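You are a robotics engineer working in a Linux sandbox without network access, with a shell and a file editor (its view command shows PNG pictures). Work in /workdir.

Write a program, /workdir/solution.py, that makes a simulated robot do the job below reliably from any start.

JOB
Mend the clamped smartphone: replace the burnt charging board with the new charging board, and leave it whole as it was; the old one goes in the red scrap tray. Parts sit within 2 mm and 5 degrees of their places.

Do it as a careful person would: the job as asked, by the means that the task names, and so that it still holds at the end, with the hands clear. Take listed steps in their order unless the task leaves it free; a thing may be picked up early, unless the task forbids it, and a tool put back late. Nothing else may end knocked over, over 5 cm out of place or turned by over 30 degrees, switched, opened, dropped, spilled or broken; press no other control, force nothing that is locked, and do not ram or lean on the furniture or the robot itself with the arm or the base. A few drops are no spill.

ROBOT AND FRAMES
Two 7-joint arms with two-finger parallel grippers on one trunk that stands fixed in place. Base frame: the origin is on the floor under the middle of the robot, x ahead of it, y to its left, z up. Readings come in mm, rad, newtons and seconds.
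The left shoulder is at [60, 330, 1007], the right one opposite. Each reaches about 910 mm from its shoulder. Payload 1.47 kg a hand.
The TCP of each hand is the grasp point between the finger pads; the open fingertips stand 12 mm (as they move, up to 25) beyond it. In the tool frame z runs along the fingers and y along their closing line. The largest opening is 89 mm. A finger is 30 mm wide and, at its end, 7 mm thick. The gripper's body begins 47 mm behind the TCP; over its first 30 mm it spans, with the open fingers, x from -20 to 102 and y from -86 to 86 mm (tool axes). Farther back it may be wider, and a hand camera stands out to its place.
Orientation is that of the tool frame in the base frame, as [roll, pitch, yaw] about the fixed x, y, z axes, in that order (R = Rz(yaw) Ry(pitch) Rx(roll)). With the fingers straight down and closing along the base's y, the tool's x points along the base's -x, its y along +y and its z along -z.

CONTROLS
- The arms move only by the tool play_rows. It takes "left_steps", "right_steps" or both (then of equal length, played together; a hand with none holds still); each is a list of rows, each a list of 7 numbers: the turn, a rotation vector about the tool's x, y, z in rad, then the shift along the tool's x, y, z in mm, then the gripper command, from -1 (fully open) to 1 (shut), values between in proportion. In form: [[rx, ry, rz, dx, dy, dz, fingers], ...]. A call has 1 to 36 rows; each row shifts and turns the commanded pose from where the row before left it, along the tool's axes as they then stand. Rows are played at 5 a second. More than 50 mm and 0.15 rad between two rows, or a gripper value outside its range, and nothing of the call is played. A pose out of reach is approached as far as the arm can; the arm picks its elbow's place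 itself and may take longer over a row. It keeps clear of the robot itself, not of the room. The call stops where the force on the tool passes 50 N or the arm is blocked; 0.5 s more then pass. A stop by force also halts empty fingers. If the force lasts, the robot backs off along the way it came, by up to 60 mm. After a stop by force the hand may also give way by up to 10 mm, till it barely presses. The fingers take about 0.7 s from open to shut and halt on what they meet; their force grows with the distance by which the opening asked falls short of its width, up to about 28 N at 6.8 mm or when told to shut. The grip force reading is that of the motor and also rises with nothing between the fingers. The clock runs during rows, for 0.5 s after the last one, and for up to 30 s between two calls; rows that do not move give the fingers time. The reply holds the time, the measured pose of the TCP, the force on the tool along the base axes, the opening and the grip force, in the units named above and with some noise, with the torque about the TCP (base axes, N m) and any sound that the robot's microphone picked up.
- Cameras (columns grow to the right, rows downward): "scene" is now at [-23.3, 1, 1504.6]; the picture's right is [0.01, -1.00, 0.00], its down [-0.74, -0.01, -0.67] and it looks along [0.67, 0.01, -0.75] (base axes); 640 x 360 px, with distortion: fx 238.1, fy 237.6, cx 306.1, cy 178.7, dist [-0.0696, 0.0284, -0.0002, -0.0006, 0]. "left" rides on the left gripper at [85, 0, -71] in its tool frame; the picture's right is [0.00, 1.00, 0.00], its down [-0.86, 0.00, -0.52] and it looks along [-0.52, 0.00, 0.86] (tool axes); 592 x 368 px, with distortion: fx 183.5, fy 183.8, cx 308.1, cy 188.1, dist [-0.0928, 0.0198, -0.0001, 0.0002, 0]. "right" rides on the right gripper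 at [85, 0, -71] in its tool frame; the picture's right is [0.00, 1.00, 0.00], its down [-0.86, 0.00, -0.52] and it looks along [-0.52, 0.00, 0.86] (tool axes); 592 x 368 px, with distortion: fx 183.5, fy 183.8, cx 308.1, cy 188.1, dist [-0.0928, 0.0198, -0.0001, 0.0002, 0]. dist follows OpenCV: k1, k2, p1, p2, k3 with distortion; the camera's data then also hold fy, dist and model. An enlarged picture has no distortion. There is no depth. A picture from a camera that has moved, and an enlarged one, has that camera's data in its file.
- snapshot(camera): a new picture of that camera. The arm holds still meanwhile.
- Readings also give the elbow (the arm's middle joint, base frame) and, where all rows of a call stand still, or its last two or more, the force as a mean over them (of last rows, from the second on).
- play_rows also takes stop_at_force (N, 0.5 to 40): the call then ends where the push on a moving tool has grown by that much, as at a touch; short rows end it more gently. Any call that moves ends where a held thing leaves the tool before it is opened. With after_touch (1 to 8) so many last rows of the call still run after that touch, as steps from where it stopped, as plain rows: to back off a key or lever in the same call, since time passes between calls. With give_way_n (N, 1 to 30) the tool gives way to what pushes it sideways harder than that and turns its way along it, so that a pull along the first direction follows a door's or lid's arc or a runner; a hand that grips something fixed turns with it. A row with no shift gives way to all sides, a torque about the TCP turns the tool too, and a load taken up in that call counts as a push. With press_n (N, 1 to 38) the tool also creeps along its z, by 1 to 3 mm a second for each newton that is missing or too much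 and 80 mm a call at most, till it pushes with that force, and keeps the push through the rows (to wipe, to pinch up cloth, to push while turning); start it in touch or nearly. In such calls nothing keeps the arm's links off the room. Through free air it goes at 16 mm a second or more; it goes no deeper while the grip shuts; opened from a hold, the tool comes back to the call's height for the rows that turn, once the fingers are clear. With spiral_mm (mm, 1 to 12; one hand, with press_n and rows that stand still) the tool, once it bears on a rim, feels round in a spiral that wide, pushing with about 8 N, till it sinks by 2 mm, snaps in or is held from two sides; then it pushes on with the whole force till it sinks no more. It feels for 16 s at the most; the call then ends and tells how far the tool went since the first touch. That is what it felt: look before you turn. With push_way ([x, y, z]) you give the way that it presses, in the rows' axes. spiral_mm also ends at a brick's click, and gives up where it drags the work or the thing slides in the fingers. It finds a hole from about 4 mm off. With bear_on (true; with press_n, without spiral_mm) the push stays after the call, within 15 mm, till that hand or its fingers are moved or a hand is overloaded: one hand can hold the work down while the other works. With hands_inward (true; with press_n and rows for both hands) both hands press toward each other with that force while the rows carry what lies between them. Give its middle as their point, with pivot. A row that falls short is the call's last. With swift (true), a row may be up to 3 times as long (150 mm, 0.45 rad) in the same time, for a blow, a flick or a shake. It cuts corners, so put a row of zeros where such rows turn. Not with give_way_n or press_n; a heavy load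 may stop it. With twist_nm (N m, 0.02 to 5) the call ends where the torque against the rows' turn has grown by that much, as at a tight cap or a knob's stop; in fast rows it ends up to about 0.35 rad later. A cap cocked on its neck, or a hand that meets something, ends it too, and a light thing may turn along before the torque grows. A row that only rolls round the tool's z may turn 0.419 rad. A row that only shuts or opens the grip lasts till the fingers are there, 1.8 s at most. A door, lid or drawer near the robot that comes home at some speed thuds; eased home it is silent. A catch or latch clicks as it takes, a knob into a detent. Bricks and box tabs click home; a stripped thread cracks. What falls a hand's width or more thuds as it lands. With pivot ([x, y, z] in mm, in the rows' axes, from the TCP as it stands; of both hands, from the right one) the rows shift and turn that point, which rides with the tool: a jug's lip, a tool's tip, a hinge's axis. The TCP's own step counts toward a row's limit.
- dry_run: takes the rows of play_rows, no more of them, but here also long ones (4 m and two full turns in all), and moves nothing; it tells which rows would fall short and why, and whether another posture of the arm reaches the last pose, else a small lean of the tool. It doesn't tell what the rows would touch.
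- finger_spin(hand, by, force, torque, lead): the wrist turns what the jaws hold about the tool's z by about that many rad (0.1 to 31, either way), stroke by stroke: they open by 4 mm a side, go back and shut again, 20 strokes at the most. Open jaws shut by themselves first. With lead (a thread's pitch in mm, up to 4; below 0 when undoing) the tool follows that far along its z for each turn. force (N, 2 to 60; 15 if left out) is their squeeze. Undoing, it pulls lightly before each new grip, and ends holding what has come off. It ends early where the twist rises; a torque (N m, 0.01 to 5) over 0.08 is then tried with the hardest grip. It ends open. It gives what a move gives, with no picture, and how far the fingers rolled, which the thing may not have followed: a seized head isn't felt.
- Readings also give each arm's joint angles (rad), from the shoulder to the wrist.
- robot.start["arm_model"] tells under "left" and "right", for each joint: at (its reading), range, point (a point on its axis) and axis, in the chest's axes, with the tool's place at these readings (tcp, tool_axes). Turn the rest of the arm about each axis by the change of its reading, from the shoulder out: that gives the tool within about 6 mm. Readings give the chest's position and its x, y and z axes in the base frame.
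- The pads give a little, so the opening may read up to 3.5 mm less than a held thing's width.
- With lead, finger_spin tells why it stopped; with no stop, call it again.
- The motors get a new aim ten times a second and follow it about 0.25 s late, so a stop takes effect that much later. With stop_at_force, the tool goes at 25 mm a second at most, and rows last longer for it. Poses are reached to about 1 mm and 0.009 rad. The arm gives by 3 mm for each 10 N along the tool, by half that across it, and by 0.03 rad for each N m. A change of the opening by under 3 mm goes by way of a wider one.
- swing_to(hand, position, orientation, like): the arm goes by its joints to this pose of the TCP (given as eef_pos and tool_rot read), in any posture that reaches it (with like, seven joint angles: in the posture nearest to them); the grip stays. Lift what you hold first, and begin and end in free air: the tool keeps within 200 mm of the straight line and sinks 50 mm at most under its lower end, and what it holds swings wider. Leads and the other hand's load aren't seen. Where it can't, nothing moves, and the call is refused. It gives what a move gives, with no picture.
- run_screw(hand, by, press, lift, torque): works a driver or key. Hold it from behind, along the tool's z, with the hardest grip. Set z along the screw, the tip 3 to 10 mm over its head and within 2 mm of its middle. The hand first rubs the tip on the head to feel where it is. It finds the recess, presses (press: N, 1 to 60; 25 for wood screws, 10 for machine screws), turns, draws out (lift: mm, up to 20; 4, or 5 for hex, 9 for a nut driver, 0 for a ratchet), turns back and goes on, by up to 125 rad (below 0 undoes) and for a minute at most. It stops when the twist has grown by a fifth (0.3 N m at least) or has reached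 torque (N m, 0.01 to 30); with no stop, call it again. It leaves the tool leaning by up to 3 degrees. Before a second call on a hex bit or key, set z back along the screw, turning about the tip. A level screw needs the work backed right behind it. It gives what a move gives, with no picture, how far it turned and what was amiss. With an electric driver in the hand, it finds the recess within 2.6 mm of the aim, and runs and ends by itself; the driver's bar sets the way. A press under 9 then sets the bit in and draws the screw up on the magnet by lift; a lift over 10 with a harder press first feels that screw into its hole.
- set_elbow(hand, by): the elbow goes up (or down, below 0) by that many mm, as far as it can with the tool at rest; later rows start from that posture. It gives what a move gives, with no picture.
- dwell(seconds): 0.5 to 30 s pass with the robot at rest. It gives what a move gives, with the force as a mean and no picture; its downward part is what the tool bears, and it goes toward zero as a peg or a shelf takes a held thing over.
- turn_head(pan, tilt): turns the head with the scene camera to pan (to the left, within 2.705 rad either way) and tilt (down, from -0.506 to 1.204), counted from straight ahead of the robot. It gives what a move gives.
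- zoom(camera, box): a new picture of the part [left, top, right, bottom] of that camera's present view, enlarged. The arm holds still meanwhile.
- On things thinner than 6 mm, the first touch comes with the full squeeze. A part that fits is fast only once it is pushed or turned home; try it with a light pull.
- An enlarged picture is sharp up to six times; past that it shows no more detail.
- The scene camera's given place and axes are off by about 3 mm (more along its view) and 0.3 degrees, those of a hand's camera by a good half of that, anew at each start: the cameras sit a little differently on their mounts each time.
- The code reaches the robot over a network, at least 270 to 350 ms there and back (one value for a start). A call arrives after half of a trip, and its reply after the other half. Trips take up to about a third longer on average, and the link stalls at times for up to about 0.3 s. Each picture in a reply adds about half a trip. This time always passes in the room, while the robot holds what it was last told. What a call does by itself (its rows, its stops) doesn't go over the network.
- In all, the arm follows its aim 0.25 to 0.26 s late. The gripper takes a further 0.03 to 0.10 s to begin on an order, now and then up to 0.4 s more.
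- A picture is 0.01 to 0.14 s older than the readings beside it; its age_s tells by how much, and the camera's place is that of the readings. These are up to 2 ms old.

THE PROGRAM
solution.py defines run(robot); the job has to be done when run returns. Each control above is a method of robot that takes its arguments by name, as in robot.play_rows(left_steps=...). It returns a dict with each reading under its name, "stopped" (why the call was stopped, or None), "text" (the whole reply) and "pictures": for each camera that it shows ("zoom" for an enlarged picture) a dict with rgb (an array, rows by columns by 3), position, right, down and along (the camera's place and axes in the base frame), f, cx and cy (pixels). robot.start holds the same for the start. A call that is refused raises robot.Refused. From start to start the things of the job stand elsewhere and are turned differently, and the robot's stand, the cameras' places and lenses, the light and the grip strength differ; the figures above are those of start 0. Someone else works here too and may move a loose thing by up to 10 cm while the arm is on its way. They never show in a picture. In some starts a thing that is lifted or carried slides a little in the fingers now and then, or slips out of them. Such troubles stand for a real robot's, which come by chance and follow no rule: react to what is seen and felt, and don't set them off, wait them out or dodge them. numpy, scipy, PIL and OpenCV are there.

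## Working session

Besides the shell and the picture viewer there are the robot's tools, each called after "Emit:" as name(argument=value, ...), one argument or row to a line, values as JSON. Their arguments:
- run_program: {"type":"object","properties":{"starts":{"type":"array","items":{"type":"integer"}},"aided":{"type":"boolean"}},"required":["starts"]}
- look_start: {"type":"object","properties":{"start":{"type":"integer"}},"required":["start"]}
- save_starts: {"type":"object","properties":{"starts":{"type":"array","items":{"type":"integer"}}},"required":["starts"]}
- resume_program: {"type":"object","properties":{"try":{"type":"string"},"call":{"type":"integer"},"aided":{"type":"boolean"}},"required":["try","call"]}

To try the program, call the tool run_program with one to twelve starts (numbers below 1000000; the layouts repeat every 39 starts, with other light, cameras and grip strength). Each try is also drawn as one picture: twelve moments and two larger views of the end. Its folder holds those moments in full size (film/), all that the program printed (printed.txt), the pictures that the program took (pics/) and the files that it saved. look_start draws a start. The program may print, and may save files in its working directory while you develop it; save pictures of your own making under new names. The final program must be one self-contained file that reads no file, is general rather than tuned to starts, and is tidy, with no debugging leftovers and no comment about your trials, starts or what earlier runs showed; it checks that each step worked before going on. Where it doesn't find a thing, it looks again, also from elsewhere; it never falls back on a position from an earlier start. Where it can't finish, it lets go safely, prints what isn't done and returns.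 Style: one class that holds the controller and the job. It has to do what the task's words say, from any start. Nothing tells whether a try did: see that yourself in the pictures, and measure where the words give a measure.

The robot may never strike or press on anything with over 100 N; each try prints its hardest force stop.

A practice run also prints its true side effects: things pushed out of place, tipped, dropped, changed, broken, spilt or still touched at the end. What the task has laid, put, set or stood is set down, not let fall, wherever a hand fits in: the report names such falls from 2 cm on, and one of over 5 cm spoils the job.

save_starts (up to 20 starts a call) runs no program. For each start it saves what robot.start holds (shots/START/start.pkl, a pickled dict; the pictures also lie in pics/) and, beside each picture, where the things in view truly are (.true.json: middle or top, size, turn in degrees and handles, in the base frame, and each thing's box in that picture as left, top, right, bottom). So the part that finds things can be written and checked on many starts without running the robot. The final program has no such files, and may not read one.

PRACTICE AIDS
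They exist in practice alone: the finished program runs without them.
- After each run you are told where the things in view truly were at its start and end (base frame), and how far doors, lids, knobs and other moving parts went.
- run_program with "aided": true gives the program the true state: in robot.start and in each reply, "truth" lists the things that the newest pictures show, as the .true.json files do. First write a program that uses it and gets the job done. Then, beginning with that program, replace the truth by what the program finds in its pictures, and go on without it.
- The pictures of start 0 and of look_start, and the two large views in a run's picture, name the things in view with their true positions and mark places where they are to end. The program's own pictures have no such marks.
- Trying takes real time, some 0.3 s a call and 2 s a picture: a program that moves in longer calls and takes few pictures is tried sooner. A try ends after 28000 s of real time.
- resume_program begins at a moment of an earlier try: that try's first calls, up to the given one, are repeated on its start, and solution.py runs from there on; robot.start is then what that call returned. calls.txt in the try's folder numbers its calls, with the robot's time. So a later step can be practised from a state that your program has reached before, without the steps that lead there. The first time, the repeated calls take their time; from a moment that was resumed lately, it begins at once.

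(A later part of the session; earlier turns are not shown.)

```bash
cd /workdir && sed -n 1,420p src/d_job.py
```

```text
# ---------------------------------------------------------------- the controller and the job

CARRY = 15.0       # loads and fingertips travel this far above the seat
HOVER = 20.0       # the last look before a grip is taken from this far above it
ATTEMPTS = 12
ANYWHERE = [8, 8, 8, 0.25, 0.25, 0.25]
LEVEL = [8, 8, 8, 0.01, 0.01, 0.25]


class PhoneRepair:
    """Drives the arms and does the job. A step that goes wrong raises RuntimeError and is tried anew."""

    def __init__(self, robot):
        self.robot = robot
        self.reading = start = robot.start
        self.lens = start['pictures']
        self.aim = {hand: self.tool(hand) for hand in SIDE}
        self.asked = {hand: self.gap(hand) for hand in SIDE}
        self.mount = {hand: inverse(self.tool(hand)) @ stated_camera(self.lens[hand]) for hand in SIDE}
        self.shoulder = {hand: np.add(start['chest position'], start['arm_model'][hand]['point'][0]) for hand in SIDE}
        self.ringer, self.clip = ringer(), clip()
        self.old = board('burnt board', BROWN, (0.1, 0.14, 0.18, 0.24))
        self.new = board('new board', GREEN, (0.05, 0.1))
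        self.parts = [self.ringer, self.clip, self.old, self.new]
        self.patches = Record(edges=np.vstack([self.ringer.edges, self.clip.edges]), solids=[], centre=np.array([10, -5, 6.0]))
        self.floor = BENCH
        self.scene_error = np.eye(4)
        self.phone = self.tray = self.bench = self.fitter = None
        self.at_work = None    # the one hand that is over the bench
        self.held = None
        self.blocked = []      # places on the bench where something unseen was in the way
        self.snapped = False

    # ------------------------------------------------------------ moving

    def tool(self, hand):
        pose = frame(self.reading[hand + '_eef_pos'])
        pose[:3, :3] = Rotation.from_euler('xyz', self.reading[hand + '_tool_rot']).as_matrix()
        return pose

    def gap(self, hand):
        return self.reading[hand + '_finger_gap']

    def play(self, hand, steps, **options):
        fingers = float(np.clip(1 - 2 * self.asked[hand] / FULL_GAP, -1, 1))
        rows = [[*map(float, step), fingers] for step in steps]
        for first in range(0, len(rows), 36):
            self.reading = self.robot.play_rows(**{hand + '_steps': rows[first:first + 36]}, **options)
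            self.snapped |= 'snap' in self.reading['text']
            if self.reading['stopped']:
                return self.reading['stopped']
        return None

    def set_fingers(self, hand, gap):
        if abs(gap - self.asked[hand]) > 0.1:
            self.asked[hand] = gap
            if self.play(hand, np.zeros((4, 6))):
                self.aim[hand] = self.tool(hand)

    def glide(self, hand, *poses, pace=40.0, touch=None):
        """Move straight through the poses. With touch (N), stop at a contact and tell whether there was one."""
        steps, start = [], self.aim[hand]
        for pose in poses:
            turn, shift = turn_between(start, pose), pose[:3, 3] - start[:3, 3]
            count = int(max(1, np.ceil(np.linalg.norm(shift) / pace), np.ceil(np.linalg.norm(turn) / 0.14)))
            steps += [[*turn / count, *shift / count @ (start @ frame(turn=turn * k / count))[:3, :3]] for k in range(count)]
            start = pose
        stopped = self.play(hand, steps + [np.zeros(6)] * 2, **({'stop_at_force': touch} if touch else {}))
        now, end = self.tool(hand), poses[-1]
        if stopped and 'as was asked' in stopped:
            way = shift / np.linalg.norm(shift)
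            self.aim[hand] = frame(way * min(0, (now - end)[:3, 3] @ way)) @ end
            return True
        if stopped or np.linalg.norm((now - end)[:3, 3]) > 6 or np.linalg.norm(turn_between(now, end)) > 0.06:
            self.aim[hand] = now
            raise RuntimeError(f'the {hand} hand did not arrive: {stopped or "out of reach"}')
        self.aim[hand] = end
        return False

    def stretch(self, hand, pose):
        """How far the wrist is from the shoulder; it lies behind the tool and off its axis."""
        arm = apply(pose, (0, 0, -247)) - self.shoulder[hand]
        across = arm - pose[:3, 2] * (arm @ pose[:3, 2])
        return np.linalg.norm(arm - 76 * across / np.linalg.norm(across))

    def heading(self, hand, pose):
        """The tool's yaw, counted within the single turn that the wrist allows, and how near it is to an end."""
        way = pose[:2, 3] - self.shoulder[hand][:2]
        bearing = np.arctan2(way[1], way[0])
        roll = SIDE[hand] * (yaw_of(pose) - bearing) % (2 * np.pi)
        return bearing + SIDE[hand] * roll, min(roll, 2 * np.pi - roll)

    def reaches(self, hand, pose):
        return max(self.stretch(hand, raised(pose, up)) for up in (0, 40)) < STRETCH and self.heading(hand, pose)[1] > 0.25

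    def within_reach(self, hand, pose):
        way = np.append(self.shoulder[hand][:2] - pose[:2, 3], 0)
        return frame(way / np.linalg.norm(way) * 1.1 * max(0, self.stretch(hand, pose) - STRETCH)) @ pose

    def lowest(self, hand, pose):
        """The height of the lowest point of the hand and its load."""
        points = hand_points(round(self.gap(hand)))
        if self.held:
            points = np.vstack([points, apply(self.held.pose, box_points(bounds(self.held.part), 100))])
        return apply(pose, points)[:, 2].min()

    def aloft(self, hand, pose):
        return raised(pose, max(0, self.floor + SEAT + CARRY - self.lowest(hand, pose)))

    def lane(self, hand, pose):
        """The nearest place where the hand can turn freely, clear of the leaflet and the bench's end."""
        place = apply(inverse(self.phone), pose[:3, 3])
        shift = apply(self.phone, np.minimum(place, (self.bench.back - 135, 200, np.inf))) - pose[:3, 3]
        return self.within_reach(hand, frame(shift) @ pose)

    def travel(self, hand, target):
        """Rise, go to the target or to the place above it at carrying height, and turn on the way."""
        if self.at_work != hand:
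            self.park()
            self.at_work = hand
            self.glide(hand, self.gateway(hand))
        start, target = self.aloft(hand, self.aim[hand]), self.aloft(hand, target)
        if start[2, 3] > self.aim[hand][2, 3] + 1:
            self.glide(hand, start, pace=12)
        swing = self.heading(hand, target)[0] - self.heading(hand, start)[0]
        poses = []
        if abs(swing) > 0.15 or np.linalg.norm(turn_between(start, target)) > 0.15:
            first, last = self.lane(hand, start), self.lane(hand, target)
            lean = turn_between(first, flat((0, 0, 0), -swing) @ last)
            for share in np.linspace(0, 1, 2 + int(abs(swing) / 0.55)):
                pose = flat((0, 0, 0), share * swing) @ first @ frame(turn=share * lean)
                pose[:3, 3] = first[:3, 3] + share * (last - first)[:3, 3]
                poses.append(self.aloft(hand, self.within_reach(hand, pose)))
        self.glide(hand, *poses, target, pace=30 if self.held else 45)

    def gateway(self, hand):
        """Where a hand passes, high up, between its parking place and the bench."""
        return downward((500, self.phone[1, 3] + 100 * SIDE[hand], 1010), SIDE[hand] * np.pi / 2)

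    def parking(self, hand):
        return downward((380, 380 * SIDE[hand], 1050), SIDE[hand] * np.pi / 2)

    def park(self):
        if self.at_work:
            hand = self.at_work
            self.travel(hand, self.gateway(hand))
            self.glide(hand, self.parking(hand))
            self.at_work = None

    def clear_view(self):
        """Bring both arms into the elbow-up posture and out of the scene camera's way."""
        for hand, side in SIDE.items():
            pose = downward((440, 240 * side, 1030), side * np.pi / 2)
            try:
                self.reading = self.robot.swing_to(hand=hand, position=pose[:3, 3].tolist(), like=ELBOW_UP,
                                                   orientation=Rotation.from_matrix(pose[:3, :3]).as_euler('xyz').tolist())
                self.aim[hand] = self.tool(hand)
            except self.robot.Refused as refusal:
                print(f'The {hand} arm keeps its posture: {refusal}')
            self.glide(hand, self.parking(hand))

    def ease(self, hand, target, points, tolerance, touch=None):
        """Come down on the target; hop and correct the aim until these points of the tool are within the tolerance
        (sideways, up and down). Gives the correction, or None after a touch."""
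        correction = np.zeros(6)
        for attempt in range(7):
            aim = nudged(target, correction)
            if attempt:
                self.glide(hand, raised(aim, 2.5))
            if self.glide(hand, aim, pace=2 if touch else 8, touch=touch):
                return None
            now = self.tool(hand)
            miss = apply(now, points) - apply(target, points)
            if np.linalg.norm(miss[:, :2], axis=1).max() < tolerance[0] * (1 + attempt / 8) and abs(miss[:, 2]).max() < tolerance[1]:
                break
            correction -= 0.6 * np.r_[apply(inverse(target), now[:3, 3]), turn_between(target, now)]
        return correction

    # ------------------------------------------------------------ looking

    def look(self, hand, point, span):
        """An enlarged picture from the hand's camera that shows span mm round a point."""
        tool = self.tool(hand)
        camera = tool @ self.mount[hand]
        picture = self.robot.zoom(camera=hand, box=zoom_box(self.lens[hand], camera, point, span))['pictures']['zoom']
        margin = np.array([[-0.7], [0.7]])
        return make_view(picture, camera, [(tool, solid + margin) for solid in finger_boxes(self.gap(hand))])

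    def look_at(self, hand, part, pose, extra=0.0):
        return self.look(hand, apply(pose, part.centre), 1.15 * np.ptp(bounds(part), axis=0).max() + extra)

    def look_from_above(self, hand, point, height, span):
        self.travel(hand, self.lane(hand, downward(point + (-45, 0, height), SIDE[hand] * np.pi / 2)))
        return self.look(hand, point, span)

    def survey(self):
        """A plan view of the bench from the scene camera."""
        self.park()
        lens, views = self.lens['scene'], []
        for point in itertools.product((570, 790), (-400, -90, 220), [self.floor]):
            picture = self.robot.zoom(camera='scene', box=zoom_box(lens, stated_camera(lens), point, 0))['pictures']['zoom']
            views.append(make_view(picture, self.scene_error @ stated_camera(picture)))
        return plan_view(views, self.floor)

    def on_bench(self, pose):
        return self.bench.front < apply(inverse(self.phone), pose[:3, 3])[0] < self.bench.back

    def hints(self, view, part):
        """Where the view suggests that the part is, the likeliest place first."""
        poses = [pose for pose in guesses(view, part, self.floor + 4) if self.on_bench(pose)]
        fits = [fit_pose([view], part, pose, LEVEL, 3.0) for pose in poses]
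        places = []
        for fit in sorted(fits, key=lambda fit: -fit.share):
            if all(np.linalg.norm(apply(fit.pose, part.mark.middle) - apply(other, part.mark.middle)) > 15 for other in places):
                places.append(fit.pose)
        return places[:3]

    def find_workplace(self):
        """Find the phone, the tray and the new board, then measure the bench's height and both hand cameras."""
        for _ in range(3):
            view = self.survey()
            fits = [best_fit(view, self.patches, [pose], [5, 5, 0.1, 0.001, 0.001, 0.2]) for pose in phone_guesses(view, self.floor)]
            if any(fits):
                break
            self.look_elsewhere()
        else:
            raise RuntimeError('the phone is nowhere to be seen')
        self.phone = rough = min((fit.pose for fit in fits if fit), key=lambda pose: pose[0, 3])
        self.bench = read_bench(view, self.phone)
        self.tray = tray_in(view, self.floor)[0]
        self.new.pose = next(iter(self.hints(view, self.new)), None)
        self.fitter, helper = sorted(SIDE, key=lambda hand: self.stretch(hand, downward(apply(self.phone, (20, -5, 25)))))
        self.feel_bench(helper)
        self.calibrate(helper)
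        self.calibrate(self.fitter)
        self.scene_error = frame((*(self.phone - rough)[:2, 3], 0)) @ self.scene_error
        self.ringer.pose = self.clip.pose = self.old.pose = self.phone

    def look_elsewhere(self):
        """Turn the head a little further towards the middle of the bench."""
        pan, tilt = self.reading['head pan, tilt']
        self.reading = self.robot.turn_head(pan=pan - 0.15 * np.sign(pan + 0.1), tilt=tilt)
        self.lens = dict(self.lens, scene=self.robot.snapshot(camera='scene')['pictures']['scene'])

    def feel_bench(self, hand):
        """Touch a bare place with the fingertips to learn the bench's true height."""
        poses = (downward(spot + (0, 0, fingertip(20)), SIDE[hand] * np.pi / 2) for spot in self.spots((-65, 100 * SIDE[hand])))
        pose = next((pose for pose in poses if self.reaches(hand, pose) and self.is_bare(pose, box(-30, 30, -35, 35, 0, 0))), None)
        if pose is not None:
            self.travel(hand, pose)
            self.set_fingers(hand, 20)
            if self.glide(hand, raised(pose, 6), pace=8, touch=3) or self.glide(hand, raised(pose, -10), pace=1.5, touch=3):
                self.floor = self.lowest(hand, self.tool(hand)) + 0.15
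                self.phone = flat((*self.phone[:2, 3], self.floor + SEAT), yaw_of(self.phone))
            self.glide(hand, raised(pose, 45))

    def calibrate(self, hand):
        """Look at the ringer and the clip from all round; solve for the camera's place on the hand and the phone's pose."""
        def errors(values):
            phone = nudged(self.phone, values[:6], self.patches.centre)
            return np.concatenate([edge_errors(match, phone, nudged(match.view.camera, values[6:])) for match in matches])

        matches, middle = [], apply(self.phone, self.patches.centre)
        for quarters, height in ((1, 120), (0.05, 55), (1, 55), (2, 55), (2.9, 55), (2, 110), (1.5, 80), (0.5, 80)):
            if len(matches) == 6:
                break
            self.travel(hand, self.within_reach(hand, downward(middle + (0, 0, height), SIDE[hand] * quarters * np.pi / 2)))
            self.set_fingers(hand, 80)
            view = self.look(hand, middle, 62 if matches else 85)
            fit = best_fit(view, self.patches, phone_guesses(view, self.floor), LEVEL, 0.7)
            if fit:
                matches += fit.matches
                middle = middle if len(matches) > 1 else np.append(apply(fit.pose, self.patches.centre)[:2], middle[2])
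        if len(matches) < 4:
            raise RuntimeError(f'the {hand} camera does not show the ringer and the clip')
        values = np.zeros(12)
        for tolerance in (30, 1, 0.3):
            values = solve(errors, values, np.array([20, 20, 0.01, 1e-4, 1e-4, 0.2, 4, 4, 4, 0.005, 0.005, 0.005]), tolerance, 3)
        if np.median(abs(errors(values))) > 0.35:
            raise RuntimeError(f'the pictures of the {hand} camera do not agree')
        self.phone, self.mount[hand] = nudged(self.phone, values[:6], self.patches.centre), nudged(self.mount[hand], values[6:])

    def hand_for(self, part, wanted):
        """The wanted hand if the part is within its reach, else the nearer one."""
        above = downward(apply(part.pose, part.solids[0].mean(0)) + (0, 0, 25))
        return wanted if self.stretch(wanted, above) < STRETCH else min(SIDE, key=lambda hand: self.stretch(hand, above))

    def places_to_try(self, part, wanted):
        """Where the part was last; then what a look round from high above that place suggests; then the scene camera."""
        if part.pose is not None:
            last, hand = part.pose, self.hand_for(part, wanted)
            yield last
            yield from self.hints(self.look_from_above(hand, apply(last, part.centre), 190, 290), part)
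        yield from self.hints(self.survey(), part)

    def find(self, part, wanted):
        """Look for the part until a close picture shows it. Gives the hand that took the picture, and the picture."""
        for pose in self.places_to_try(part, wanted):
            hand = self.hand_for(Record(pose=pose, solids=part.solids), wanted)
            view = self.look_from_above(hand, apply(pose, part.centre), 85, np.ptp(bounds(part), axis=0).max() + 45)
            fit = best_fit(view, part, [pose], ANYWHERE, 0.7) or best_fit(view, part, guesses(view, part, self.floor + 8), ANYWHERE)
            if fit and self.on_bench(fit.pose):
                part.pose = self.at_rest(part, fit.pose, [view], 4.0)
                return hand, view
        raise RuntimeError(f'the {part.name} is not to be seen')

    def at_rest(self, part, pose, views, doubt):
        """A part that seems to lie level on the bench or on its seat does so: fit it again at just that height."""
        centre = apply(pose, part.centre)
        for base in (self.floor - bounds(part)[0, 2], self.floor + SEAT):
            if abs(centre[2] - part.centre[2] - base) < doubt and lean_of(pose) < (0.2 if part.snaps else 0.045):
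                place = on_plane(views[-1], pixels(views[-1], centre), base + part.centre[2])
                fit = fit_pose(views[-1:], part, flat(place, yaw_of(pose)) @ frame(-part.centre), [2, 2, 0.01, 1e-4, 1e-4, 0.1], 1.0)
                if fit.share > 0.55:
                    return fit.pose
        return pose

    def misfit(self, part, pose):
        """How far the part's holes are from their pins."""
        return np.linalg.norm(apply(pose, part.holes) - apply(self.phone, part.holes), axis=1).max()

    # ------------------------------------------------------------ planning

    def is_clear(self, part, tool, gaps, room):
        """Whether the hand, at these openings, keeps this much room from everything but the part."""
        points = np.vstack([apply(tool, hand_points(round(gap))) for gap in gaps])
        things = [(self.phone, solid) for solid in CLAMP] + [(self.phone @ pose, solid) for pose, solid in self.bench.things]
        things += [(other.pose, solid) for other in self.parts if other is not part and other.pose is not None for solid in other.solids]
        things += [(self.tray, solid) for solid in TRAY_WALLS if self.tray is not None]
        return points[:, 2].min() > self.floor + min(room, 0.2) and all(
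            box_distance(solid, apply(inverse(pose), points)).min() > room for pose, solid in things)

    def plan_grip(self, hand, part, goal, shunned):
        """The best grip that the hand reaches and has room for, if possible one that also serves at the goal."""
        def feasible(grip):
            tool = part.pose @ grip.tool
            own = apply(grip.tool, hand_points(round(grip.width)))
            return (self.reaches(hand, tool) and not any(np.allclose(grip.tool, other, atol=0.3) for other in shunned)
                    and all(box_distance(solid, own).min() > 0.4 for solid in part.solids[1:])
                    and (grip.seating and self.misfit(part, part.pose) < 1.5
                         or self.is_clear(part, tool, (grip.width, grip.opening), 0.7)))

        usual = sorted(seating_grips(part), key=lambda grip: (
            goal == 'seat' and not self.reaches(hand, self.phone @ grip.tool), -self.heading(hand, part.pose @ grip.tool)[1]))
        return next(filter(feasible, usual), None) or next(filter(feasible, other_grips(part)), None)

    def spots(self, near):
        """Points of the bench, the nearest to a place in the phone's frame first."""
        grid = np.array(list(itertools.product(np.arange(self.bench.front + 45, 20, 8), np.arange(-260, 221, 8), [-SEAT])))
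        return apply(self.phone, grid[np.argsort(np.linalg.norm((grid[:, :2] - near) * (2, 1), axis=1))])

    def is_bare(self, pose, area, part=None):
        """Whether the bench is free under a box."""
        points = apply(pose, box_points(area * (1, 1, 0), 5))
        cells = np.round(apply(inverse(self.phone), points)[:, :2] - self.bench.corner).astype(int)
        taken = [(other.pose, bounds(other)) for other in self.parts if other is not part and other.pose is not None] + self.blocked
        return self.bench.bare[tuple(np.clip(cells, 0, np.array(self.bench.bare.shape) - 1).T)].all() and all(
            box_distance(solid, apply(inverse(where), points)).min() > 10 for where, solid in taken)

    # ------------------------------------------------------------ handling

    def pick(self, part, goal, shunned):
        """Find the part, grip it, lift it and see how it lies in the hand."""
        hand, first = self.find(part, self.hand_at(goal))
        for _ in range(3):
            grip = self.plan_grip(hand, part, goal, shunned)
            if grip is None:
                shunned.clear()
                raise RuntimeError(f'there is no room to grip the {part.name}')
            planned = part.pose
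            self.set_fingers(hand, grip.opening)
            self.travel(hand, planned @ raised(grip.tool, HOVER))
            if self.aim[hand][2, 3] > (planned @ raised(grip.tool, HOVER))[2, 3] + 3:
                self.glide(hand, planned @ raised(grip.tool, HOVER), pace=5, touch=4)
            views = [first, self.look_at(hand, part, planned, 12)]
            fit = fit_pose(views, part, planned, ANYWHERE, 2.5)
            if fit.share < 0.4:
                raise RuntimeError(f'the {part.name} is no longer where it was')
            part.pose = self.at_rest(part, fit.pose, views, 1.8)
            if np.linalg.norm(apply(part.pose, grip.tool[:3, 3]) - apply(planned, grip.tool[:3, 3])) < 3:
                break
        target, tips = part.pose @ grip.tool, [(0, 0, fingertip(grip.width))]
        self.glide(hand, part.pose @ raised(grip.tool, 7), pace=5, touch=4)
        self.ease(hand, target, tips, (0.8, 0.45), touch=3)
        if apply(inverse(target), self.tool(hand)[:3, 3])[2] < -1.0:
            shunned.append(grip.tool)
            raise RuntimeError(f'the fingers met something beside the {part.name}')
        self.held = Record(part=part, hand=hand, grip=grip, pose=self.centred(part, grip, inverse(self.tool(hand)) @ part.pose))
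        self.set_fingers(hand, grip.width - SQUEEZE)
        self.check_hold()
        self.glide(hand, part.pose @ raised(inverse(part.pose) @ self.aim[hand], 8), pace=2)
        self.check_hold()

    @staticmethod
    def centred(part, grip, pose):
        """The part's pose in the hand once the closing pads have squared it and pushed it to the middle."""
        across = pose[:3, grip.axis] * np.sign(pose[1, grip.axis])
        middle = apply(pose, part.solids[0].mean(0))
        return frame(middle * (1, 0, 1), np.cross(across, (0, 1, 0))) @ frame(-middle) @ pose

    def check_hold(self):
        """Raise unless the fingers are as far apart as the held part is wide."""
        held = self.held
        held.part.pose = self.tool(held.hand) @ held.pose
        if not -3.2 < self.gap(held.hand) - held.grip.width < 1.5:
            raise RuntimeError(f'the {held.part.name} is not properly between the fingers')

    def look_in_hand(self):
        """Measure how the held part lies in the hand; it may have slid across the pads or turned between them."""
        held = self.held
        self.check_hold()
        tool = self.tool(held.hand)
        view = self.look_at(held.hand, held.part, tool @ held.pose, 6)
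        order = [0, 1, 2, 3, 4, 5] if held.grip.axis else [1, 0, 2, 4, 3, 5]
        fit = fit_pose([view], held.part, tool @ held.pose, np.array([2, 0.5, 0.03, 0.004, 0.004, 0.02])[order], 2.0)
        if fit.share < 0.7:
            fit = max(fit, fit_pose([view], held.part, tool @ held.pose, np.array([4, 0.5, 2, 0.02, 0.2, 0.02])[order], 4.0),
                      key=lambda each: each.share)
        if fit.share < 0.55:
            raise RuntimeError(f'the {held.part.name} has shifted in the fingers')
```

```bash
cd /workdir && sed -n 421,900p src/d_job.py; cat dev/hook.py dev/build.sh dev/log.sh
```

```text
        held.pose = inverse(tool) @ fit.pose

    def carry(self, pose):
        """Take the held part to the place above this pose."""
        self.travel(self.held.hand, pose @ inverse(self.held.pose))
        self.check_hold()

    def let_go(self):
        held, self.held = self.held, None
        self.set_fingers(held.hand, max(held.grip.opening, self.gap(held.hand) + 4))
        self.glide(held.hand, raised(self.aim[held.hand], HOVER), pace=7)

    def lower(self, pose):
        """Lower the held part to this pose until it is borne, and let go of it there."""
        held = self.held
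        target = pose @ inverse(held.pose)
        if not self.glide(held.hand, raised(target, 4), pace=5, touch=3):
            self.glide(held.hand, raised(target, -3), pace=1.5, touch=2.5)
        self.check_hold()
        if (self.tool(held.hand) - target)[2, 3] > 6:
            self.blocked.append((pose, bounds(held.part)))
            raise RuntimeError(f'something is under the {held.part.name}')
        held.part.pose = pose
        self.let_go()

    def set_aside(self, taker):
        """Lay the held part on a bare place of the bench from which the taker can pick it up."""
        part, hand = self.held.part, self.held.hand
        area = bounds(part) + np.array([[-14], [14]])
        near = (-62, -10 + 45 * SIDE[taker] * (1 if part.snaps else -1))
        for spot, yaw in itertools.product(self.spots(near), (0, np.pi, np.pi / 2, -np.pi / 2)):
            pose = flat(spot, yaw_of(self.phone) + yaw) @ frame(-np.append(part.centre[:2], bounds(part)[0, 2]))
            if (self.reaches(hand, pose @ inverse(self.held.pose)) and self.is_bare(pose, area, part)
                    and any(self.reaches(taker, pose @ grip.tool) for grip in seating_grips(part))):
                self.carry(pose)
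                self.lower(pose)
                return
        raise RuntimeError(f'there is no free place for the {part.name}')

    def scrap(self):
        """Lay the held part in the tray, looking on the way for where that now stands."""
        part, hand = self.held.part, self.held.hand
        for _ in range(4):
            pose = self.place_in_tray()
            self.carry(pose)
            tray, whole = tray_in(self.look(hand, self.tray[:3, 3], 500), self.floor)
            if tray is None:
                self.tray = None
                raise RuntimeError('the tray is no longer where it was')
            self.tray = tray
            if whole and np.all(abs(apply(inverse(tray) @ pose, box_points(bounds(part), 100))[:, :2]) < np.array(TRAY_SIZE) / 2 - 12):
                self.lower(pose)
                return
        raise RuntimeError('the tray is not properly in sight')

    def place_in_tray(self):
        """A pose in the tray that the hand reaches, with the hand well away from the bench's end."""
        held, options = self.held, []
        for x, y, yaw in itertools.product((0, -10, 10), (0, -5, 5), (0, np.pi)):
            pose = self.tray @ flat((x, y, TRAY_FLOOR), yaw)
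            tool = pose @ inverse(held.pose)
            if self.reaches(held.hand, tool) and self.is_clear(held.part, tool, [held.grip.opening], 4):
                options.append((apply(tool, hand_points(10))[:, 1].max() + 2 * np.hypot(x, y), pose))
        if not options:
            raise RuntimeError(f'the {held.hand} hand cannot lay the {held.part.name} in the tray this way')
        return min(options, key=lambda option: option[0])[1]

    def seat(self):
        """Set the held part on its pins, push it home and let go."""
        held = self.held
        part, hand = held.part, held.hand
        self.carry(self.phone)
        travel_on_pins = PIN_TOP - bounds(part)[0, 2]
        for attempt in range(5):
            self.look_in_hand()
            target = self.phone @ inverse(held.pose)
            if not (self.reaches(hand, target) and self.is_clear(part, target, (held.grip.width, held.grip.opening), -0.3)):
                raise RuntimeError(f'the {part.name} lies badly in the fingers')
            correction = self.ease(hand, raised(target, travel_on_pins + 1.3), apply(held.pose, part.holes), (0.35, 1.0), touch=2.5)
            self.snapped = False
            if correction is not None:
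                aim = nudged(target, correction)
                self.glide(hand, raised(aim, -1.3), pace=1, touch=3)
                if part.snaps and not self.snapped and (self.tool(hand) - target)[2, 3] < 2:
                    self.glide(hand, raised(aim, -3), pace=0.7, touch=7)
            self.check_hold()
            if self.snapped or (self.tool(hand) - target)[2, 3] < 1.2:
                part.pose = self.phone
                self.let_go()
                return
            self.glide(hand, raised(target, travel_on_pins + 5), pace=4)
        raise RuntimeError(f'the {part.name} does not go onto its pins')

    def check_seated(self, part):
        covers = [(self.phone, other.solids[0]) for other in (self.clip, self.ringer)
                  if not part.snaps and self.misfit(other, other.pose) < 1]
        fit = fit_pose([self.look_at(self.fitter, part, self.phone, 10)], part, self.phone, [3, 3, 0.01, 1e-3, 1e-3, 0.1], 2.0, covers)
        if fit.share < 0.55 or self.misfit(part, fit.pose) > 1.3:
            raise RuntimeError(f'the {part.name} does not sit in its place')

    def check_scrapped(self):
        hand = self.at_work
        view = self.look_from_above(hand, self.tray[:3, 3], 130, 190)
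        tray, whole = tray_in(view, self.floor)
        fit = best_fit(view, self.old, [self.old.pose, *guesses(view, self.old, self.floor + TRAY_FLOOR)], ANYWHERE, 0.45)
        if not (fit and whole and np.all(abs(apply(inverse(tray), fit.pose[:3, 3])) < (*np.divide(TRAY_SIZE, 2), 18))):
            raise RuntimeError('the burnt board is not to be seen in the tray')
        self.old.pose = fit.pose

    def hand_at(self, goal):
        return min(SIDE, key=lambda hand: self.stretch(hand, downward(self.tray[:3, 3]))) if goal == 'tray' else self.fitter

    def recover(self):
        """After a setback: lay down what is still held, else open the fingers, and rise."""
        held = self.held
        if held and self.gap(held.hand) > held.grip.width - 3.2:
            self.set_aside(held.hand)
        elif held:
            held.part.pose = self.tool(held.hand) @ held.pose
            self.let_go()

    def bring(self, part, goal):
        """Take a part to its goal ('bench', 'tray' or 'seat'), by way of the bench if the hand or grip has to change."""
        shunned = []
        for _ in range(ATTEMPTS):
            try:
                self.recover()
                if goal == 'tray' and self.tray is None:
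                    self.tray = tray_in(self.survey(), self.floor)[0]
                    if self.tray is None:
                        self.look_elsewhere()
                        continue
                self.pick(part, goal, shunned)
                taker = self.hand_at(goal)
                if goal == 'bench':
                    self.set_aside(taker)
                    return
                if self.held.hand != taker or not self.held.grip.seating:
                    self.set_aside(taker)
                elif goal == 'tray':
                    self.scrap()
                    self.check_scrapped()
                    return
                else:
                    self.seat()
                    self.check_seated(part)
                    return
            except (RuntimeError, self.robot.Refused) as setback:
                print(f'Setback: {setback}')
        raise RuntimeError(f'no success with the {part.name}')

    # ------------------------------------------------------------ the job

    def run(self):
        steps = [('take the ringer out', self.ringer, 'bench'), ('take the flex clip out', self.clip, 'bench'),
                 ('put the burnt board in the scrap tray', self.old, 'tray'), ('fit the new board', self.new, 'seat'),
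                 ('refit the flex clip', self.clip, 'seat'), ('refit the ringer', self.ringer, 'seat')]
        try:
            self.clear_view()
            self.find_workplace()
            while steps:
                self.bring(*steps[0][1:])
                print('Done:', steps.pop(0)[0])
        except (RuntimeError, self.robot.Refused) as failure:
            print(f'Stopping: {failure}. Not done: {", ".join(step[0] for step in steps)}.')
        self.finish()

    def finish(self):
        """Lay down whatever is still held and take the hands away."""
        for _ in range(3):
            try:
                self.recover()
                self.park()
                return
            except (RuntimeError, self.robot.Refused) as setback:
                print(f'Setback while taking the hands away: {setback}')


def run(robot):
    PhoneRepair(robot).run()


# ---- development logging
np.set_printoptions(suppress=True, precision=2, linewidth=250)
def _p(T): return f'{T[:3,3]} y{np.degrees(yaw_of(T)):.1f} l{np.degrees(lean_of(T)):.1f}'
_NAMES = {'ringer': 'black ringer module', 'flex clip': 'steel flex clip', 'new board': 'new charging board', 'burnt board': 'burnt charging board'}
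_truth = {}
class _Spy:
    def __init__(s, r): s.r = r; s.start = r.start; s.Refused = r.Refused; s.n = 0; s.job = None
    def __getattr__(s, name):
        def call(**kw):
            s.n += 1; out = getattr(s.r, name)(**kw)
            for t in out.get('truth', []) or []: _truth[t['name']] = t
            extra = [l[:110] for l in out['text'].split('\n') if l.startswith(('heard', 'stopped', 'row')) or 'short' in l]
            if extra and name != 'zoom': print(f'   #{s.n} t{out.get("clock")}', extra)
            if name == 'zoom' and kw['camera'] != 'scene':
                import pickle; j = s.job; h = kw['camera']
                pickle.dump(dict(out['pictures']['zoom'], rgb=None, tool=j.tool(h), mount=j.mount[h], gap=j.gap(h), hand=h, phone=j.phone, held=j.held and (j.held.part.name, j.held.pose)), open(f'v{s.n:03d}.pkl', 'wb'))
            return out
        return call
def _tr(part):
    t = _truth.get(_NAMES[part.name]); return t and (t['centre'], t['yaw'], t['tilt'])
_fit = fit_pose
_log = []
def fit_pose(views, shape, guess, spread, reach=3.0, covers=()):
    f = _fit(views, shape, guess, spread, reach, covers); _log.append(round(float(f.share), 2)); return f
def _wrap(name, show):
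    inner = getattr(PhoneRepair, name)
    def outer(self, *a, **k):
        before = self.held and self.held.pose.copy(); n0 = len(_log)
        try: r = inner(self, *a, **k)
        except RuntimeError as e:
            print(f'#{self.robot.n} {name} raised', _log[n0:][-8:], self.at_work and (_p(self.tool(self.at_work)), self.gap(self.at_work))); raise
        print(f'#{self.robot.n} t{self.reading["clock"]} {name}', show(self, a, r, before), _log[n0:][-8:] or ''); return r
    setattr(PhoneRepair, name, outer)
def _mid(p): return apply(p.pose, bounds(p).mean(0))
_wrap('feel_bench', lambda s, a, r, b: s.floor)
_wrap('calibrate', lambda s, a, r, b: (a, _p(s.phone), s.mount[a[0]][:3, 3]))
_wrap('find', lambda s, a, r, b: (a[0].name, r[0], _p(a[0].pose), _mid(a[0]), _tr(a[0])))
_wrap('plan_grip', lambda s, a, r, b: r and (r.seating, r.axis, r.lean, round(r.area), _p(a[1].pose @ r.tool), round(s.stretch(a[0], a[1].pose @ r.tool))))
_wrap('pick', lambda s, a, r, b: (s.gap(s.held.hand), 'off', apply(s.held.grip.tool @ s.held.pose, a[0].centre) - a[0].centre, s.reading[s.held.hand + '_joint angles']))
_wrap('at_rest', lambda s, a, r, b: (_p(a[1]), '->', _p(r)))
_wrap('ease', lambda s, a, r, b: (r if r is None else r[:3], 'miss', (apply(s.tool(a[0]), a[2]) - apply(a[1], a[2])).ravel()))
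_wrap('look_in_hand', lambda s, a, r, b: ('moved', apply(inverse(b) @ s.held.pose, s.held.part.centre) - s.held.part.centre, np.degrees(turn_between(b, s.held.pose)), apply(s.tool(s.held.hand) @ s.held.pose, bounds(s.held.part).mean(0)), _tr(s.held.part)))
_wrap('check_seated', lambda s, a, r, b: _tr(a[0]))
_wrap('check_scrapped', lambda s, a, r, b: (_p(s.tray), _p(s.old.pose), _tr(s.old)))
_lg = PhoneRepair.let_go
def _let_go(s):
    h = s.held; print('   let go at', _p(inverse(s.phone) @ s.tool(h.hand) @ h.pose), 'F', s.reading[h.hand + '_ft_force'], 'gap', s.gap(h.hand), 'snap', s.snapped); _lg(s)
PhoneRepair.let_go = _let_go
def run(robot):
    spy = _Spy(robot); spy.job = job = PhoneRepair(spy)
    try: job.run()
    finally:
        for _ in range(12): print(' ' * 200)
#!/bin/bash
cd /workdir; cat src/a_geometry.py src/b_parts.py src/c_vision.py src/d_job.py > solution.py
[ "$1" = final ] || cat dev/hook.py >> solution.py
python -c "import solution" && python -m pyflakes solution.py 2>/dev/null | head; wc -l solution.py
#!/bin/bash
grep -v "^ *$" /workdir/runs/$1/printed.txt | sed -e 's/array(//g; s/np.float64(//g; s/[()]//g; s/, */,/g; s/  */ /g; s/\[ /[/g; s/ \]/]/g' -e "s/'//g" -e 's/the force on the tool changed by as much.*/touch/; s/stopped in row/row/' | cut -c1-${2:-230}
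```

Emit:
run_program(
  starts=[2,4,11,15,9,24],
)

```text
start 2: the program ran to its end; ended at 667 s after 406 calls; force stops 0; side effects: none; picture: runs/015_start2/film.png
truly, at the start (base frame, mm): new charging board middle [573.0, -134.0, 748.0], turned 179.0 degrees; steel flex clip middle [632.0, -51.0, 764.0], turned -90.0 degrees; black ringer module middle [629.0, -79.0, 764.0], turned -90.0 degrees; burnt charging board middle [620.0, -60.0, 763.0], turned -90.0 degrees; scrap top [670.0, 210.0, 744.0], turned -90.0 degrees; red scrap tray middle [670.0, 210.0, 750.0], turned -90.0 degrees; board rest middle [650.0, -250.0, 744.0], turned -90.0 degrees; battery drawer middle [689.0, 492.0, 1017.0], slid to -0.0 (shut 0.0, open 115.0); sim tray drawer middle [689.0, 492.0, 955.0], slid to 0.0 (shut 0.0, open 115.0); lens drawer middle [689.0, 492.0, 893.0], slid to 0.0 (shut 0.0, open 115.0)
truly, at the end (base frame, mm): new charging board middle [561.0, -53.0, 743.0], turned -79.0 degrees; steel flex clip middle [551.0, -176.0, 742.0], turned -90.0 degrees; black ringer module middle [550.0, -88.0, 742.0], turned -90.0 degrees; burnt charging board middle [668.0, 205.0, 747.0], turned -90.0 degrees; scrap top [670.0, 210.0, 744.0], turned -90.0 degrees; battery drawer middle [689.0, 492.0, 1017.0], slid to -0.0 (shut 0.0, open 115.0); sim tray drawer middle [689.0, 492.0, 955.0], slid to 0.0 (shut 0.0, open 115.0); lens drawer middle [689.0, 492.0, 893.0], slid to 0.0 (shut 0.0, open 115.0); motor drawer middle [689.0, 592.0, 955.0], slid to -0.0 (shut 0.0, open 115.0); shield drawer middle [689.0, 592.0, 893.0], slid to -0.0 (shut 0.0, open 115.0); board rest middle [650.0, -250.0, 744.0], turned -90.0 degrees; white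 lead middle [610.0, -596.0, 742.0]
truly, parts that move: battery drawer slides from 0 (shut) to 115 (open) mm: -0 at the start, -0 to -0 on the way, -0 at the end; sim tray drawer slides from 0 (shut) to 115 (open) mm: 0 at the start, 0 to 0 on the way, 0 at the end; lens drawer slides from 0 (shut) to 115 (open) mm: 0 at the start, 0 to 0 on the way, 0 at the end; motor drawer slides from 0 (shut) to 115 (open) mm: -0 at the start, -0 to -0 on the way, -0 at the end; shield drawer slides from 0 (shut) to 115 (open) mm: -0 at the start, -0 to -0 on the way, -0 at the end; top spares cabinet drawer slides from 0 (shut) to 445 (open) mm: 0 at the start, 0 to 0 on the way, 0 at the end
with the new board. Not done: fit the new board, refit the flex clip, refit the ringer.

start 4: the program ran to its end; ended at 362 s after 173 calls; force stops 0; side effects: none; picture: runs/015_start4/film.png
truly, at the start (base frame, mm): new charging board middle [655.0, -159.0, 750.0], turned 7.0 degrees; steel flex clip middle [682.0, 49.0, 764.0], turned -90.0 degrees; black ringer module middle [679.0, 21.0, 764.0], turned -90.0 degrees; burnt charging board middle [670.0, 40.0, 763.0], turned -90.0 degrees; scrap top [720.0, 310.0, 744.0], turned -90.0 degrees; board rest middle [698.0, -124.0, 744.0], turned -127.0 degrees
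truly, at the end (base frame, mm): new charging board middle [655.0, -159.0, 750.0], turned 7.0 degrees; steel flex clip middle [609.0, 25.0, 742.0], turned -90.0 degrees; black ringer module middle [609.0, 73.0, 742.0], turned -90.0 degrees; burnt charging board middle [670.0, 40.0, 763.0], turned -89.0 degrees; scrap top [720.0, 310.0, 744.0], turned -90.0 degrees; battery drawer middle [739.0, 592.0, 1017.0], slid to -0.0 (shut 0.0, open 115.0); sim tray drawer middle [739.0, 592.0, 955.0], slid to 0.0 (shut 0.0, open 115.0); white lead middle [660.0, -496.0, 742.0]; lens drawer middle [739.0, 592.0, 893.0], slid to 0.0 (shut 0.0, open 115.0)
truly, parts that move: battery drawer slides from 0 (shut) to 115 (open) mm: -0 at the start, -0 to -0 on the way, -0 at the end; sim tray drawer slides from 0 (shut) to 115 (open) mm: 0 at the start, 0 to 0 on the way, 0 at the end; lens drawer slides from 0 (shut) to 115 (open) mm: 0 at the start, 0 to 0 on the way, 0 at the end
urnt board in the scrap tray, fit the new board, refit the flex clip, refit the ringer.

start 11: the program ran to its end; ended at 662 s after 317 calls; force stops 0; side effects: none; picture: runs/015_start11/film.png
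truly, at the start (base frame, mm): new charging board middle [706.0, -36.0, 752.0], turned -152.0 degrees; steel flex clip middle [682.0, -101.0, 764.0], turned -90.0 degrees; black ringer module middle [679.0, -129.0, 764.0], turned -90.0 degrees; burnt charging board middle [670.0, -110.0, 763.0], turned -90.0 degrees; scrap top [720.0, 160.0, 744.0], turned -90.0 degrees; red scrap tray middle [720.0, 160.0, 750.0], turned -90.0 degrees; battery drawer middle [739.0, 442.0, 1017.0], slid to -0.0 (shut 0.0, open 115.0); sim tray drawer middle [739.0, 442.0, 955.0], slid to 0.0 (shut 0.0, open 115.0); lens drawer middle [739.0, 442.0, 893.0], slid to 0.0 (shut 0.0, open 115.0); board rest middle [700.0, -300.0, 744.0], turned -90.0 degrees
truly, at the end (base frame, mm): new charging board middle [670.0, -110.0, 763.0], turned -89.0 degrees; steel flex clip middle [611.0, -207.0, 742.0], turned -91.0 degrees; black ringer module middle [609.0, -161.0, 742.0], turned -90.0 degrees; burnt charging board middle [724.0, 157.0, 747.0], turned 90.0 degrees; scrap top [720.0, 160.0, 744.0], turned -90.0 degrees; battery drawer middle [739.0, 442.0, 1017.0], slid to -0.0 (shut 0.0, open 115.0); sim tray drawer middle [739.0, 442.0, 955.0], slid to 0.0 (shut 0.0, open 115.0); sub board drawer middle [739.0, 542.0, 1017.0], slid to 0.0 (shut 0.0, open 115.0); lens drawer middle [739.0, 442.0, 893.0], slid to 0.0 (shut 0.0, open 115.0); motor drawer middle [739.0, 542.0, 955.0], slid to -0.0 (shut 0.0, open 115.0); shield drawer middle [739.0, 542.0, 893.0], slid to -0.0 (shut 0.0, open 115.0)
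truly, parts that move: battery drawer slides from 0 (shut) to 115 (open) mm: -0 at the start, -0 to -0 on the way, -0 at the end; sim tray drawer slides from 0 (shut) to 115 (open) mm: 0 at the start, 0 to 0 on the way, 0 at the end; lens drawer slides from 0 (shut) to 115 (open) mm: 0 at the start, 0 to 0 on the way, 0 at the end; sub board drawer slides from 0 (shut) to 115 (open) mm: 0 at the start, 0 to 0 on the way, 0 at the end; motor drawer slides from 0 (shut) to 115 (open) mm: -0 at the start, -0 to -0 on the way, -0 at the end; shield drawer slides from 0 (shut) to 115 (open) mm: -0 at the start, -0 to -0 on the way, -0 at the end
inger.
Setback while taking the hands away: the right hand did not arrive: out of reach

start 15: the program ran to its end; ended at 654 s after 354 calls; force stops 0; side effects: none; picture: runs/015_start15/film.png
truly, at the start (base frame, mm): new charging board middle [700.0, -68.0, 748.0], turned 38.0 degrees; steel flex clip middle [682.0, -151.0, 764.0], turned -90.0 degrees; black ringer module middle [679.0, -179.0, 764.0], turned -90.0 degrees; burnt charging board middle [670.0, -160.0, 763.0], turned -90.0 degrees; scrap top [720.0, 110.0, 744.0], turned -90.0 degrees; board rest middle [700.0, -350.0, 744.0], turned -90.0 degrees
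truly, at the end (base frame, mm): new charging board middle [670.0, -160.0, 763.0], turned -90.0 degrees; steel flex clip middle [682.0, -151.0, 764.0], turned -90.0 degrees; black ringer module middle [679.0, -179.0, 764.0], turned -90.0 degrees; burnt charging board middle [721.0, 119.0, 747.0], turned 90.0 degrees; scrap top [720.0, 110.0, 744.0], turned -90.0 degrees; battery drawer middle [739.0, 392.0, 1017.0], slid to -0.0 (shut 0.0, open 115.0); sim tray drawer middle [739.0, 392.0, 955.0], slid to 0.0 (shut 0.0, open 115.0); sub board drawer middle [739.0, 492.0, 1017.0], slid to 0.0 (shut 0.0, open 115.0); motor drawer middle [739.0, 492.0, 955.0], slid to -0.0 (shut 0.0, open 115.0); lens drawer middle [739.0, 392.0, 893.0], slid to 0.0 (shut 0.0, open 115.0); shield drawer middle [739.0, 492.0, 893.0], slid to -0.0 (shut 0.0, open 115.0); top spares cabinet drawer middle [630.0, 550.0, 744.0], slid to 0.0 (shut 0.0, open 445.0); board rest middle [700.0, -350.0, 744.0], turned -90.0 degrees
truly, parts that move: battery drawer slides from 0 (shut) to 115 (open) mm: -0 at the start, -0 to -0 on the way, -0 at the end; sim tray drawer slides from 0 (shut) to 115 (open) mm: 0 at the start, 0 to 0 on the way, 0 at the end; lens drawer slides from 0 (shut) to 115 (open) mm: 0 at the start, 0 to 0 on the way, 0 at the end; sub board drawer slides from 0 (shut) to 115 (open) mm: 0 at the start, 0 to 0 on the way, 0 at the end; motor drawer slides from 0 (shut) to 115 (open) mm: -0 at the start, -0 to -0 on the way, -0 at the end; shield drawer slides from 0 (shut) to 115 (open) mm: -0 at the start, -0 to -0 on the way, -0 at the end; top spares cabinet drawer slides from 0 (shut) to 445 (open) mm: 0 at the start, 0 to 0 on the way, 0 at the end
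0, -1.7] gap 31.8 snap True
#352 t648.6 check_seated None [0.96]
Done: refit the ringer

start 9: the program ran to its end; ended at 418 s after 223 calls; force stops 0; side effects: none; picture: runs/015_start9/film.png
truly, at the start (base frame, mm): new charging board middle [596.0, 29.0, 743.0], turned -123.0 degrees; steel flex clip middle [682.0, -1.0, 764.0], turned -90.0 degrees; black ringer module middle [679.0, -29.0, 764.0], turned -90.0 degrees; burnt charging board middle [670.0, -10.0, 763.0], turned -90.0 degrees; scrap top [720.0, 260.0, 744.0], turned -90.0 degrees; board rest middle [700.0, -200.0, 744.0], turned -90.0 degrees; red scrap tray middle [720.0, 260.0, 750.0], turned -90.0 degrees
truly, at the end (base frame, mm): new charging board middle [670.0, -10.0, 763.0], turned -90.0 degrees; steel flex clip middle [682.0, -1.0, 764.0], turned -90.0 degrees; black ringer module middle [679.0, -29.0, 764.0], turned -90.0 degrees; burnt charging board middle [718.0, 254.0, 747.0], turned -90.0 degrees; scrap top [720.0, 260.0, 744.0], turned -90.0 degrees; battery drawer middle [739.0, 542.0, 1017.0], slid to -0.0 (shut 0.0, open 115.0); sim tray drawer middle [739.0, 542.0, 955.0], slid to 0.0 (shut 0.0, open 115.0); lens drawer middle [739.0, 542.0, 893.0], slid to 0.0 (shut 0.0, open 115.0); white lead middle [660.0, -546.0, 742.0]; sub board drawer middle [739.0, 642.0, 1017.0], slid to 0.0 (shut 0.0, open 115.0)
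truly, parts that move: battery drawer slides from 0 (shut) to 115 (open) mm: -0 at the start, -0 to -0 on the way, -0 at the end; sim tray drawer slides from 0 (shut) to 115 (open) mm: 0 at the start, 0 to 0 on the way, 0 at the end; lens drawer slides from 0 (shut) to 115 (open) mm: 0 at the start, 0 to 0 on the way, 0 at the end; sub board drawer slides from 0 (shut) to 115 (open) mm: 0 at the start, 0 to 0 on the way, 0 at the end; shield drawer slides from 0 (shut) to 115 (open) mm: -0 at the start, -0 to -0 on the way, -0 at the end; motor drawer slides from 0 (shut) to 115 (open) mm: -0 at the start, -0 to -0 on the way, -0 at the end; top spares cabinet drawer slides from 0 (shut) to 445 (open) mm: 0 at the start, 0 to 0 on the way, 0 at the end
ringer
Setback while taking the hands away: the right hand did not arrive: out of reach

start 24: the program ran to its end; ended at 5 s after 2 calls; force stops 0; side effects: none; picture: runs/015_start24/film.png
truly, at the start (base frame, mm): new charging board middle [710.0, -254.0, 751.0], turned 176.0 degrees; steel flex clip middle [632.0, -51.0, 764.0], turned -90.0 degrees; black ringer module middle [629.0, -79.0, 764.0], turned -90.0 degrees; burnt charging board middle [620.0, -60.0, 763.0], turned -90.0 degrees; scrap top [670.0, 210.0, 744.0], turned -90.0 degrees; red scrap tray middle [670.0, 210.0, 750.0], turned -90.0 degrees; board rest middle [726.0, -299.0, 744.0], turned -92.0 degrees; sim tray drawer middle [689.0, 492.0, 955.0], slid to 0.0 (shut 0.0, open 115.0)
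truly, at the end (base frame, mm): new charging board middle [710.0, -254.0, 751.0], turned 176.0 degrees; steel flex clip middle [632.0, -51.0, 764.0], turned -90.0 degrees; black ringer module middle [629.0, -79.0, 764.0], turned -90.0 degrees; burnt charging board middle [620.0, -60.0, 763.0], turned -90.0 degrees; scrap top [670.0, 210.0, 744.0], turned -90.0 degrees; battery drawer middle [689.0, 492.0, 1017.0], slid to -0.0 (shut 0.0, open 115.0); sim tray drawer middle [689.0, 492.0, 955.0], slid to 0.0 (shut 0.0, open 115.0); lens drawer middle [689.0, 492.0, 893.0], slid to 0.0 (shut 0.0, open 115.0); shield drawer middle [689.0, 592.0, 893.0], slid to -0.0 (shut 0.0, open 115.0); board rest middle [726.0, -299.0, 744.0], turned -92.0 degrees; red scrap tray middle [670.0, 210.0, 750.0], turned -90.0 degrees; top spares cabinet drawer middle [580.0, 650.0, 744.0], slid to 0.0 (shut 0.0, open 445.0)
truly, parts that move: sim tray drawer slides from 0 (shut) to 115 (open) mm: 0 at the start, 0 to 0 on the way, 0 at the end; lens drawer slides from 0 (shut) to 115 (open) mm: 0 at the start, 0 to 0 on the way, 0 at the end; shield drawer slides from 0 (shut) to 115 (open) mm: -0 at the start, -0 to -0 on the way, -0 at the end; top spares cabinet drawer slides from 0 (shut) to 445 (open) mm: 0 at the start, 0 to 0 on the way, 0 at the end; battery drawer slides from 0 (shut) to 115 (open) mm: -0 at the start, -0 to -0 on the way, -0 at the end
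urnt board in the scrap tray, fit the new board, refit the flex clip, refit the ringer.
```

```bash
cd /workdir && for s in 24 4 9; do echo == $s; dev/log.sh 015_start$s 260 | grep -n -E "Setback|Stopping|raised|keeps|calibrate|feel" | head -30; done
```

```text
== 24
1:Stopping: the left hand did not arrive: out of reach. Not done: take the ringer out,take the flex clip out,put the burnt board in the scrap tray,fit the new board,refit the flex clip,refit the ringer.
== 4
2:#16 t27.9 feel_bench 740.1071491602682 
3:#29 t55.9 calibrate right,,[669.82 40.08 760.11] y0.4 l0.0,[84.43,-0.69,-68.42] [0.99,0.99,0.12,0.97,0.11,0.97,0.99,0.99]
4:#45 t94.9 calibrate left,,[669.91 39.82 760.11] y-0.1 l0.0,[86.18,-1.42,-71.24] [0.98,0.99,0.99,0.11,0.99,0.99,0.99,0.99]
31:#92 pick raised [0.68,0.68,0.45,0.64,0.59,0.69] [667.6 65. 790.6] y-179.8 l0.2,12.6
32:Setback: the fingers met something beside the burnt board
39:#99 pick raised [0.6,0.41,0.59,0.54,0.48,0.53] [668.8 64.4 790.7] y0.7 l2.0,12.6
40:Setback: the fingers met something beside the burnt board
47:#106 pick raised [0.56,0.64,0.46,0.64,0.5,0.66] [666. 64.4 791.3] y-179.4 l0.4,12.6
48:Setback: the fingers met something beside the burnt board
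55:#113 pick raised [0.63,0.62,0.42,0.62,0.56,0.53] [664.2 63.1 790.9] y1.1 l1.7,12.6
56:Setback: the fingers met something beside the burnt board
63:#120 pick raised [0.73,0.58,0.52,0.68] [667.8 63.2 791.4] y179.6 l0.6,12.6
64:Setback: the fingers met something beside the burnt board
71:#127 pick raised [0.74,0.58,0.55,0.53] [666.4 62.9 791.1] y0.3 l2.0,12.6
72:Setback: the fingers met something beside the burnt board
79:#134 pick raised [0.72,0.51,0.49,0.61] [672. 63. 791.4] y179.9 l0.5,12.6
80:Setback: the fingers met something beside the burnt board
87:#143 pick raised [0.71,0.58,0.58,0.54] [670. 65.8 790.5] y0.5 l1.6,12.6
88:Setback: the fingers met something beside the burnt board
95:#156 pick raised [0.32,0.4,0.53,0.54,0.37,0.52,0.57,0.46] [668.1 66.7 792.7] y179.0 l10.6,12.6
96:Setback: the fingers met something beside the burnt board
103:#163 pick raised [0.59,0.54,0.58,0.44,0.4,0.41] [667.9 65.7 793.5] y-1.4 l13.3,12.6
104:Setback: the fingers met something beside the burnt board
111:#170 pick raised [0.58,0.5,0.59,0.19,0.1,0.5] [661.1 64.1 792.2] y178.3 l10.3,12.6
112:Setback: the fingers met something beside the burnt board
113:#171 find raised [] [661. 64.2 803.6] y178.3 l10.3,12.6
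114:#171 pick raised [] [661. 64.2 803.6] y178.3 l10.3,12.6
115:Setback: the left hand did not arrive: out of reach
116:Stopping: no success with the burnt board. Not done: put the burnt board in the scrap tray,fit the new board,refit the flex clip,refit the ringer.
== 9
2:#16 t26.4 feel_bench 740.0148326373647 
3:#29 t53.6 calibrate left,,[669.99 -10.05 760.01] y0.5 l0.0,[85.22,-1.43,-72.1] [0.15,0.1,0.99,0.99,0.99,0.99,0.99,0.11]
4:#45 t91.4 calibrate right,,[669.99 -10.14 760.01] y0.1 l0.0,[86.76,-1.03,-72.53] [0.98,0.98,0.99,0.99,0.98,0.98,0.99,0.99]
21:#72 pick raised [1.0,1.0,0.98,1.0] [689.6 -2.8 791.1] y179.9 l4.2,19.1
22:Setback: the fingers met something beside the flex clip
81:Setback while taking the hands away: the right hand did not arrive: out of reach
```

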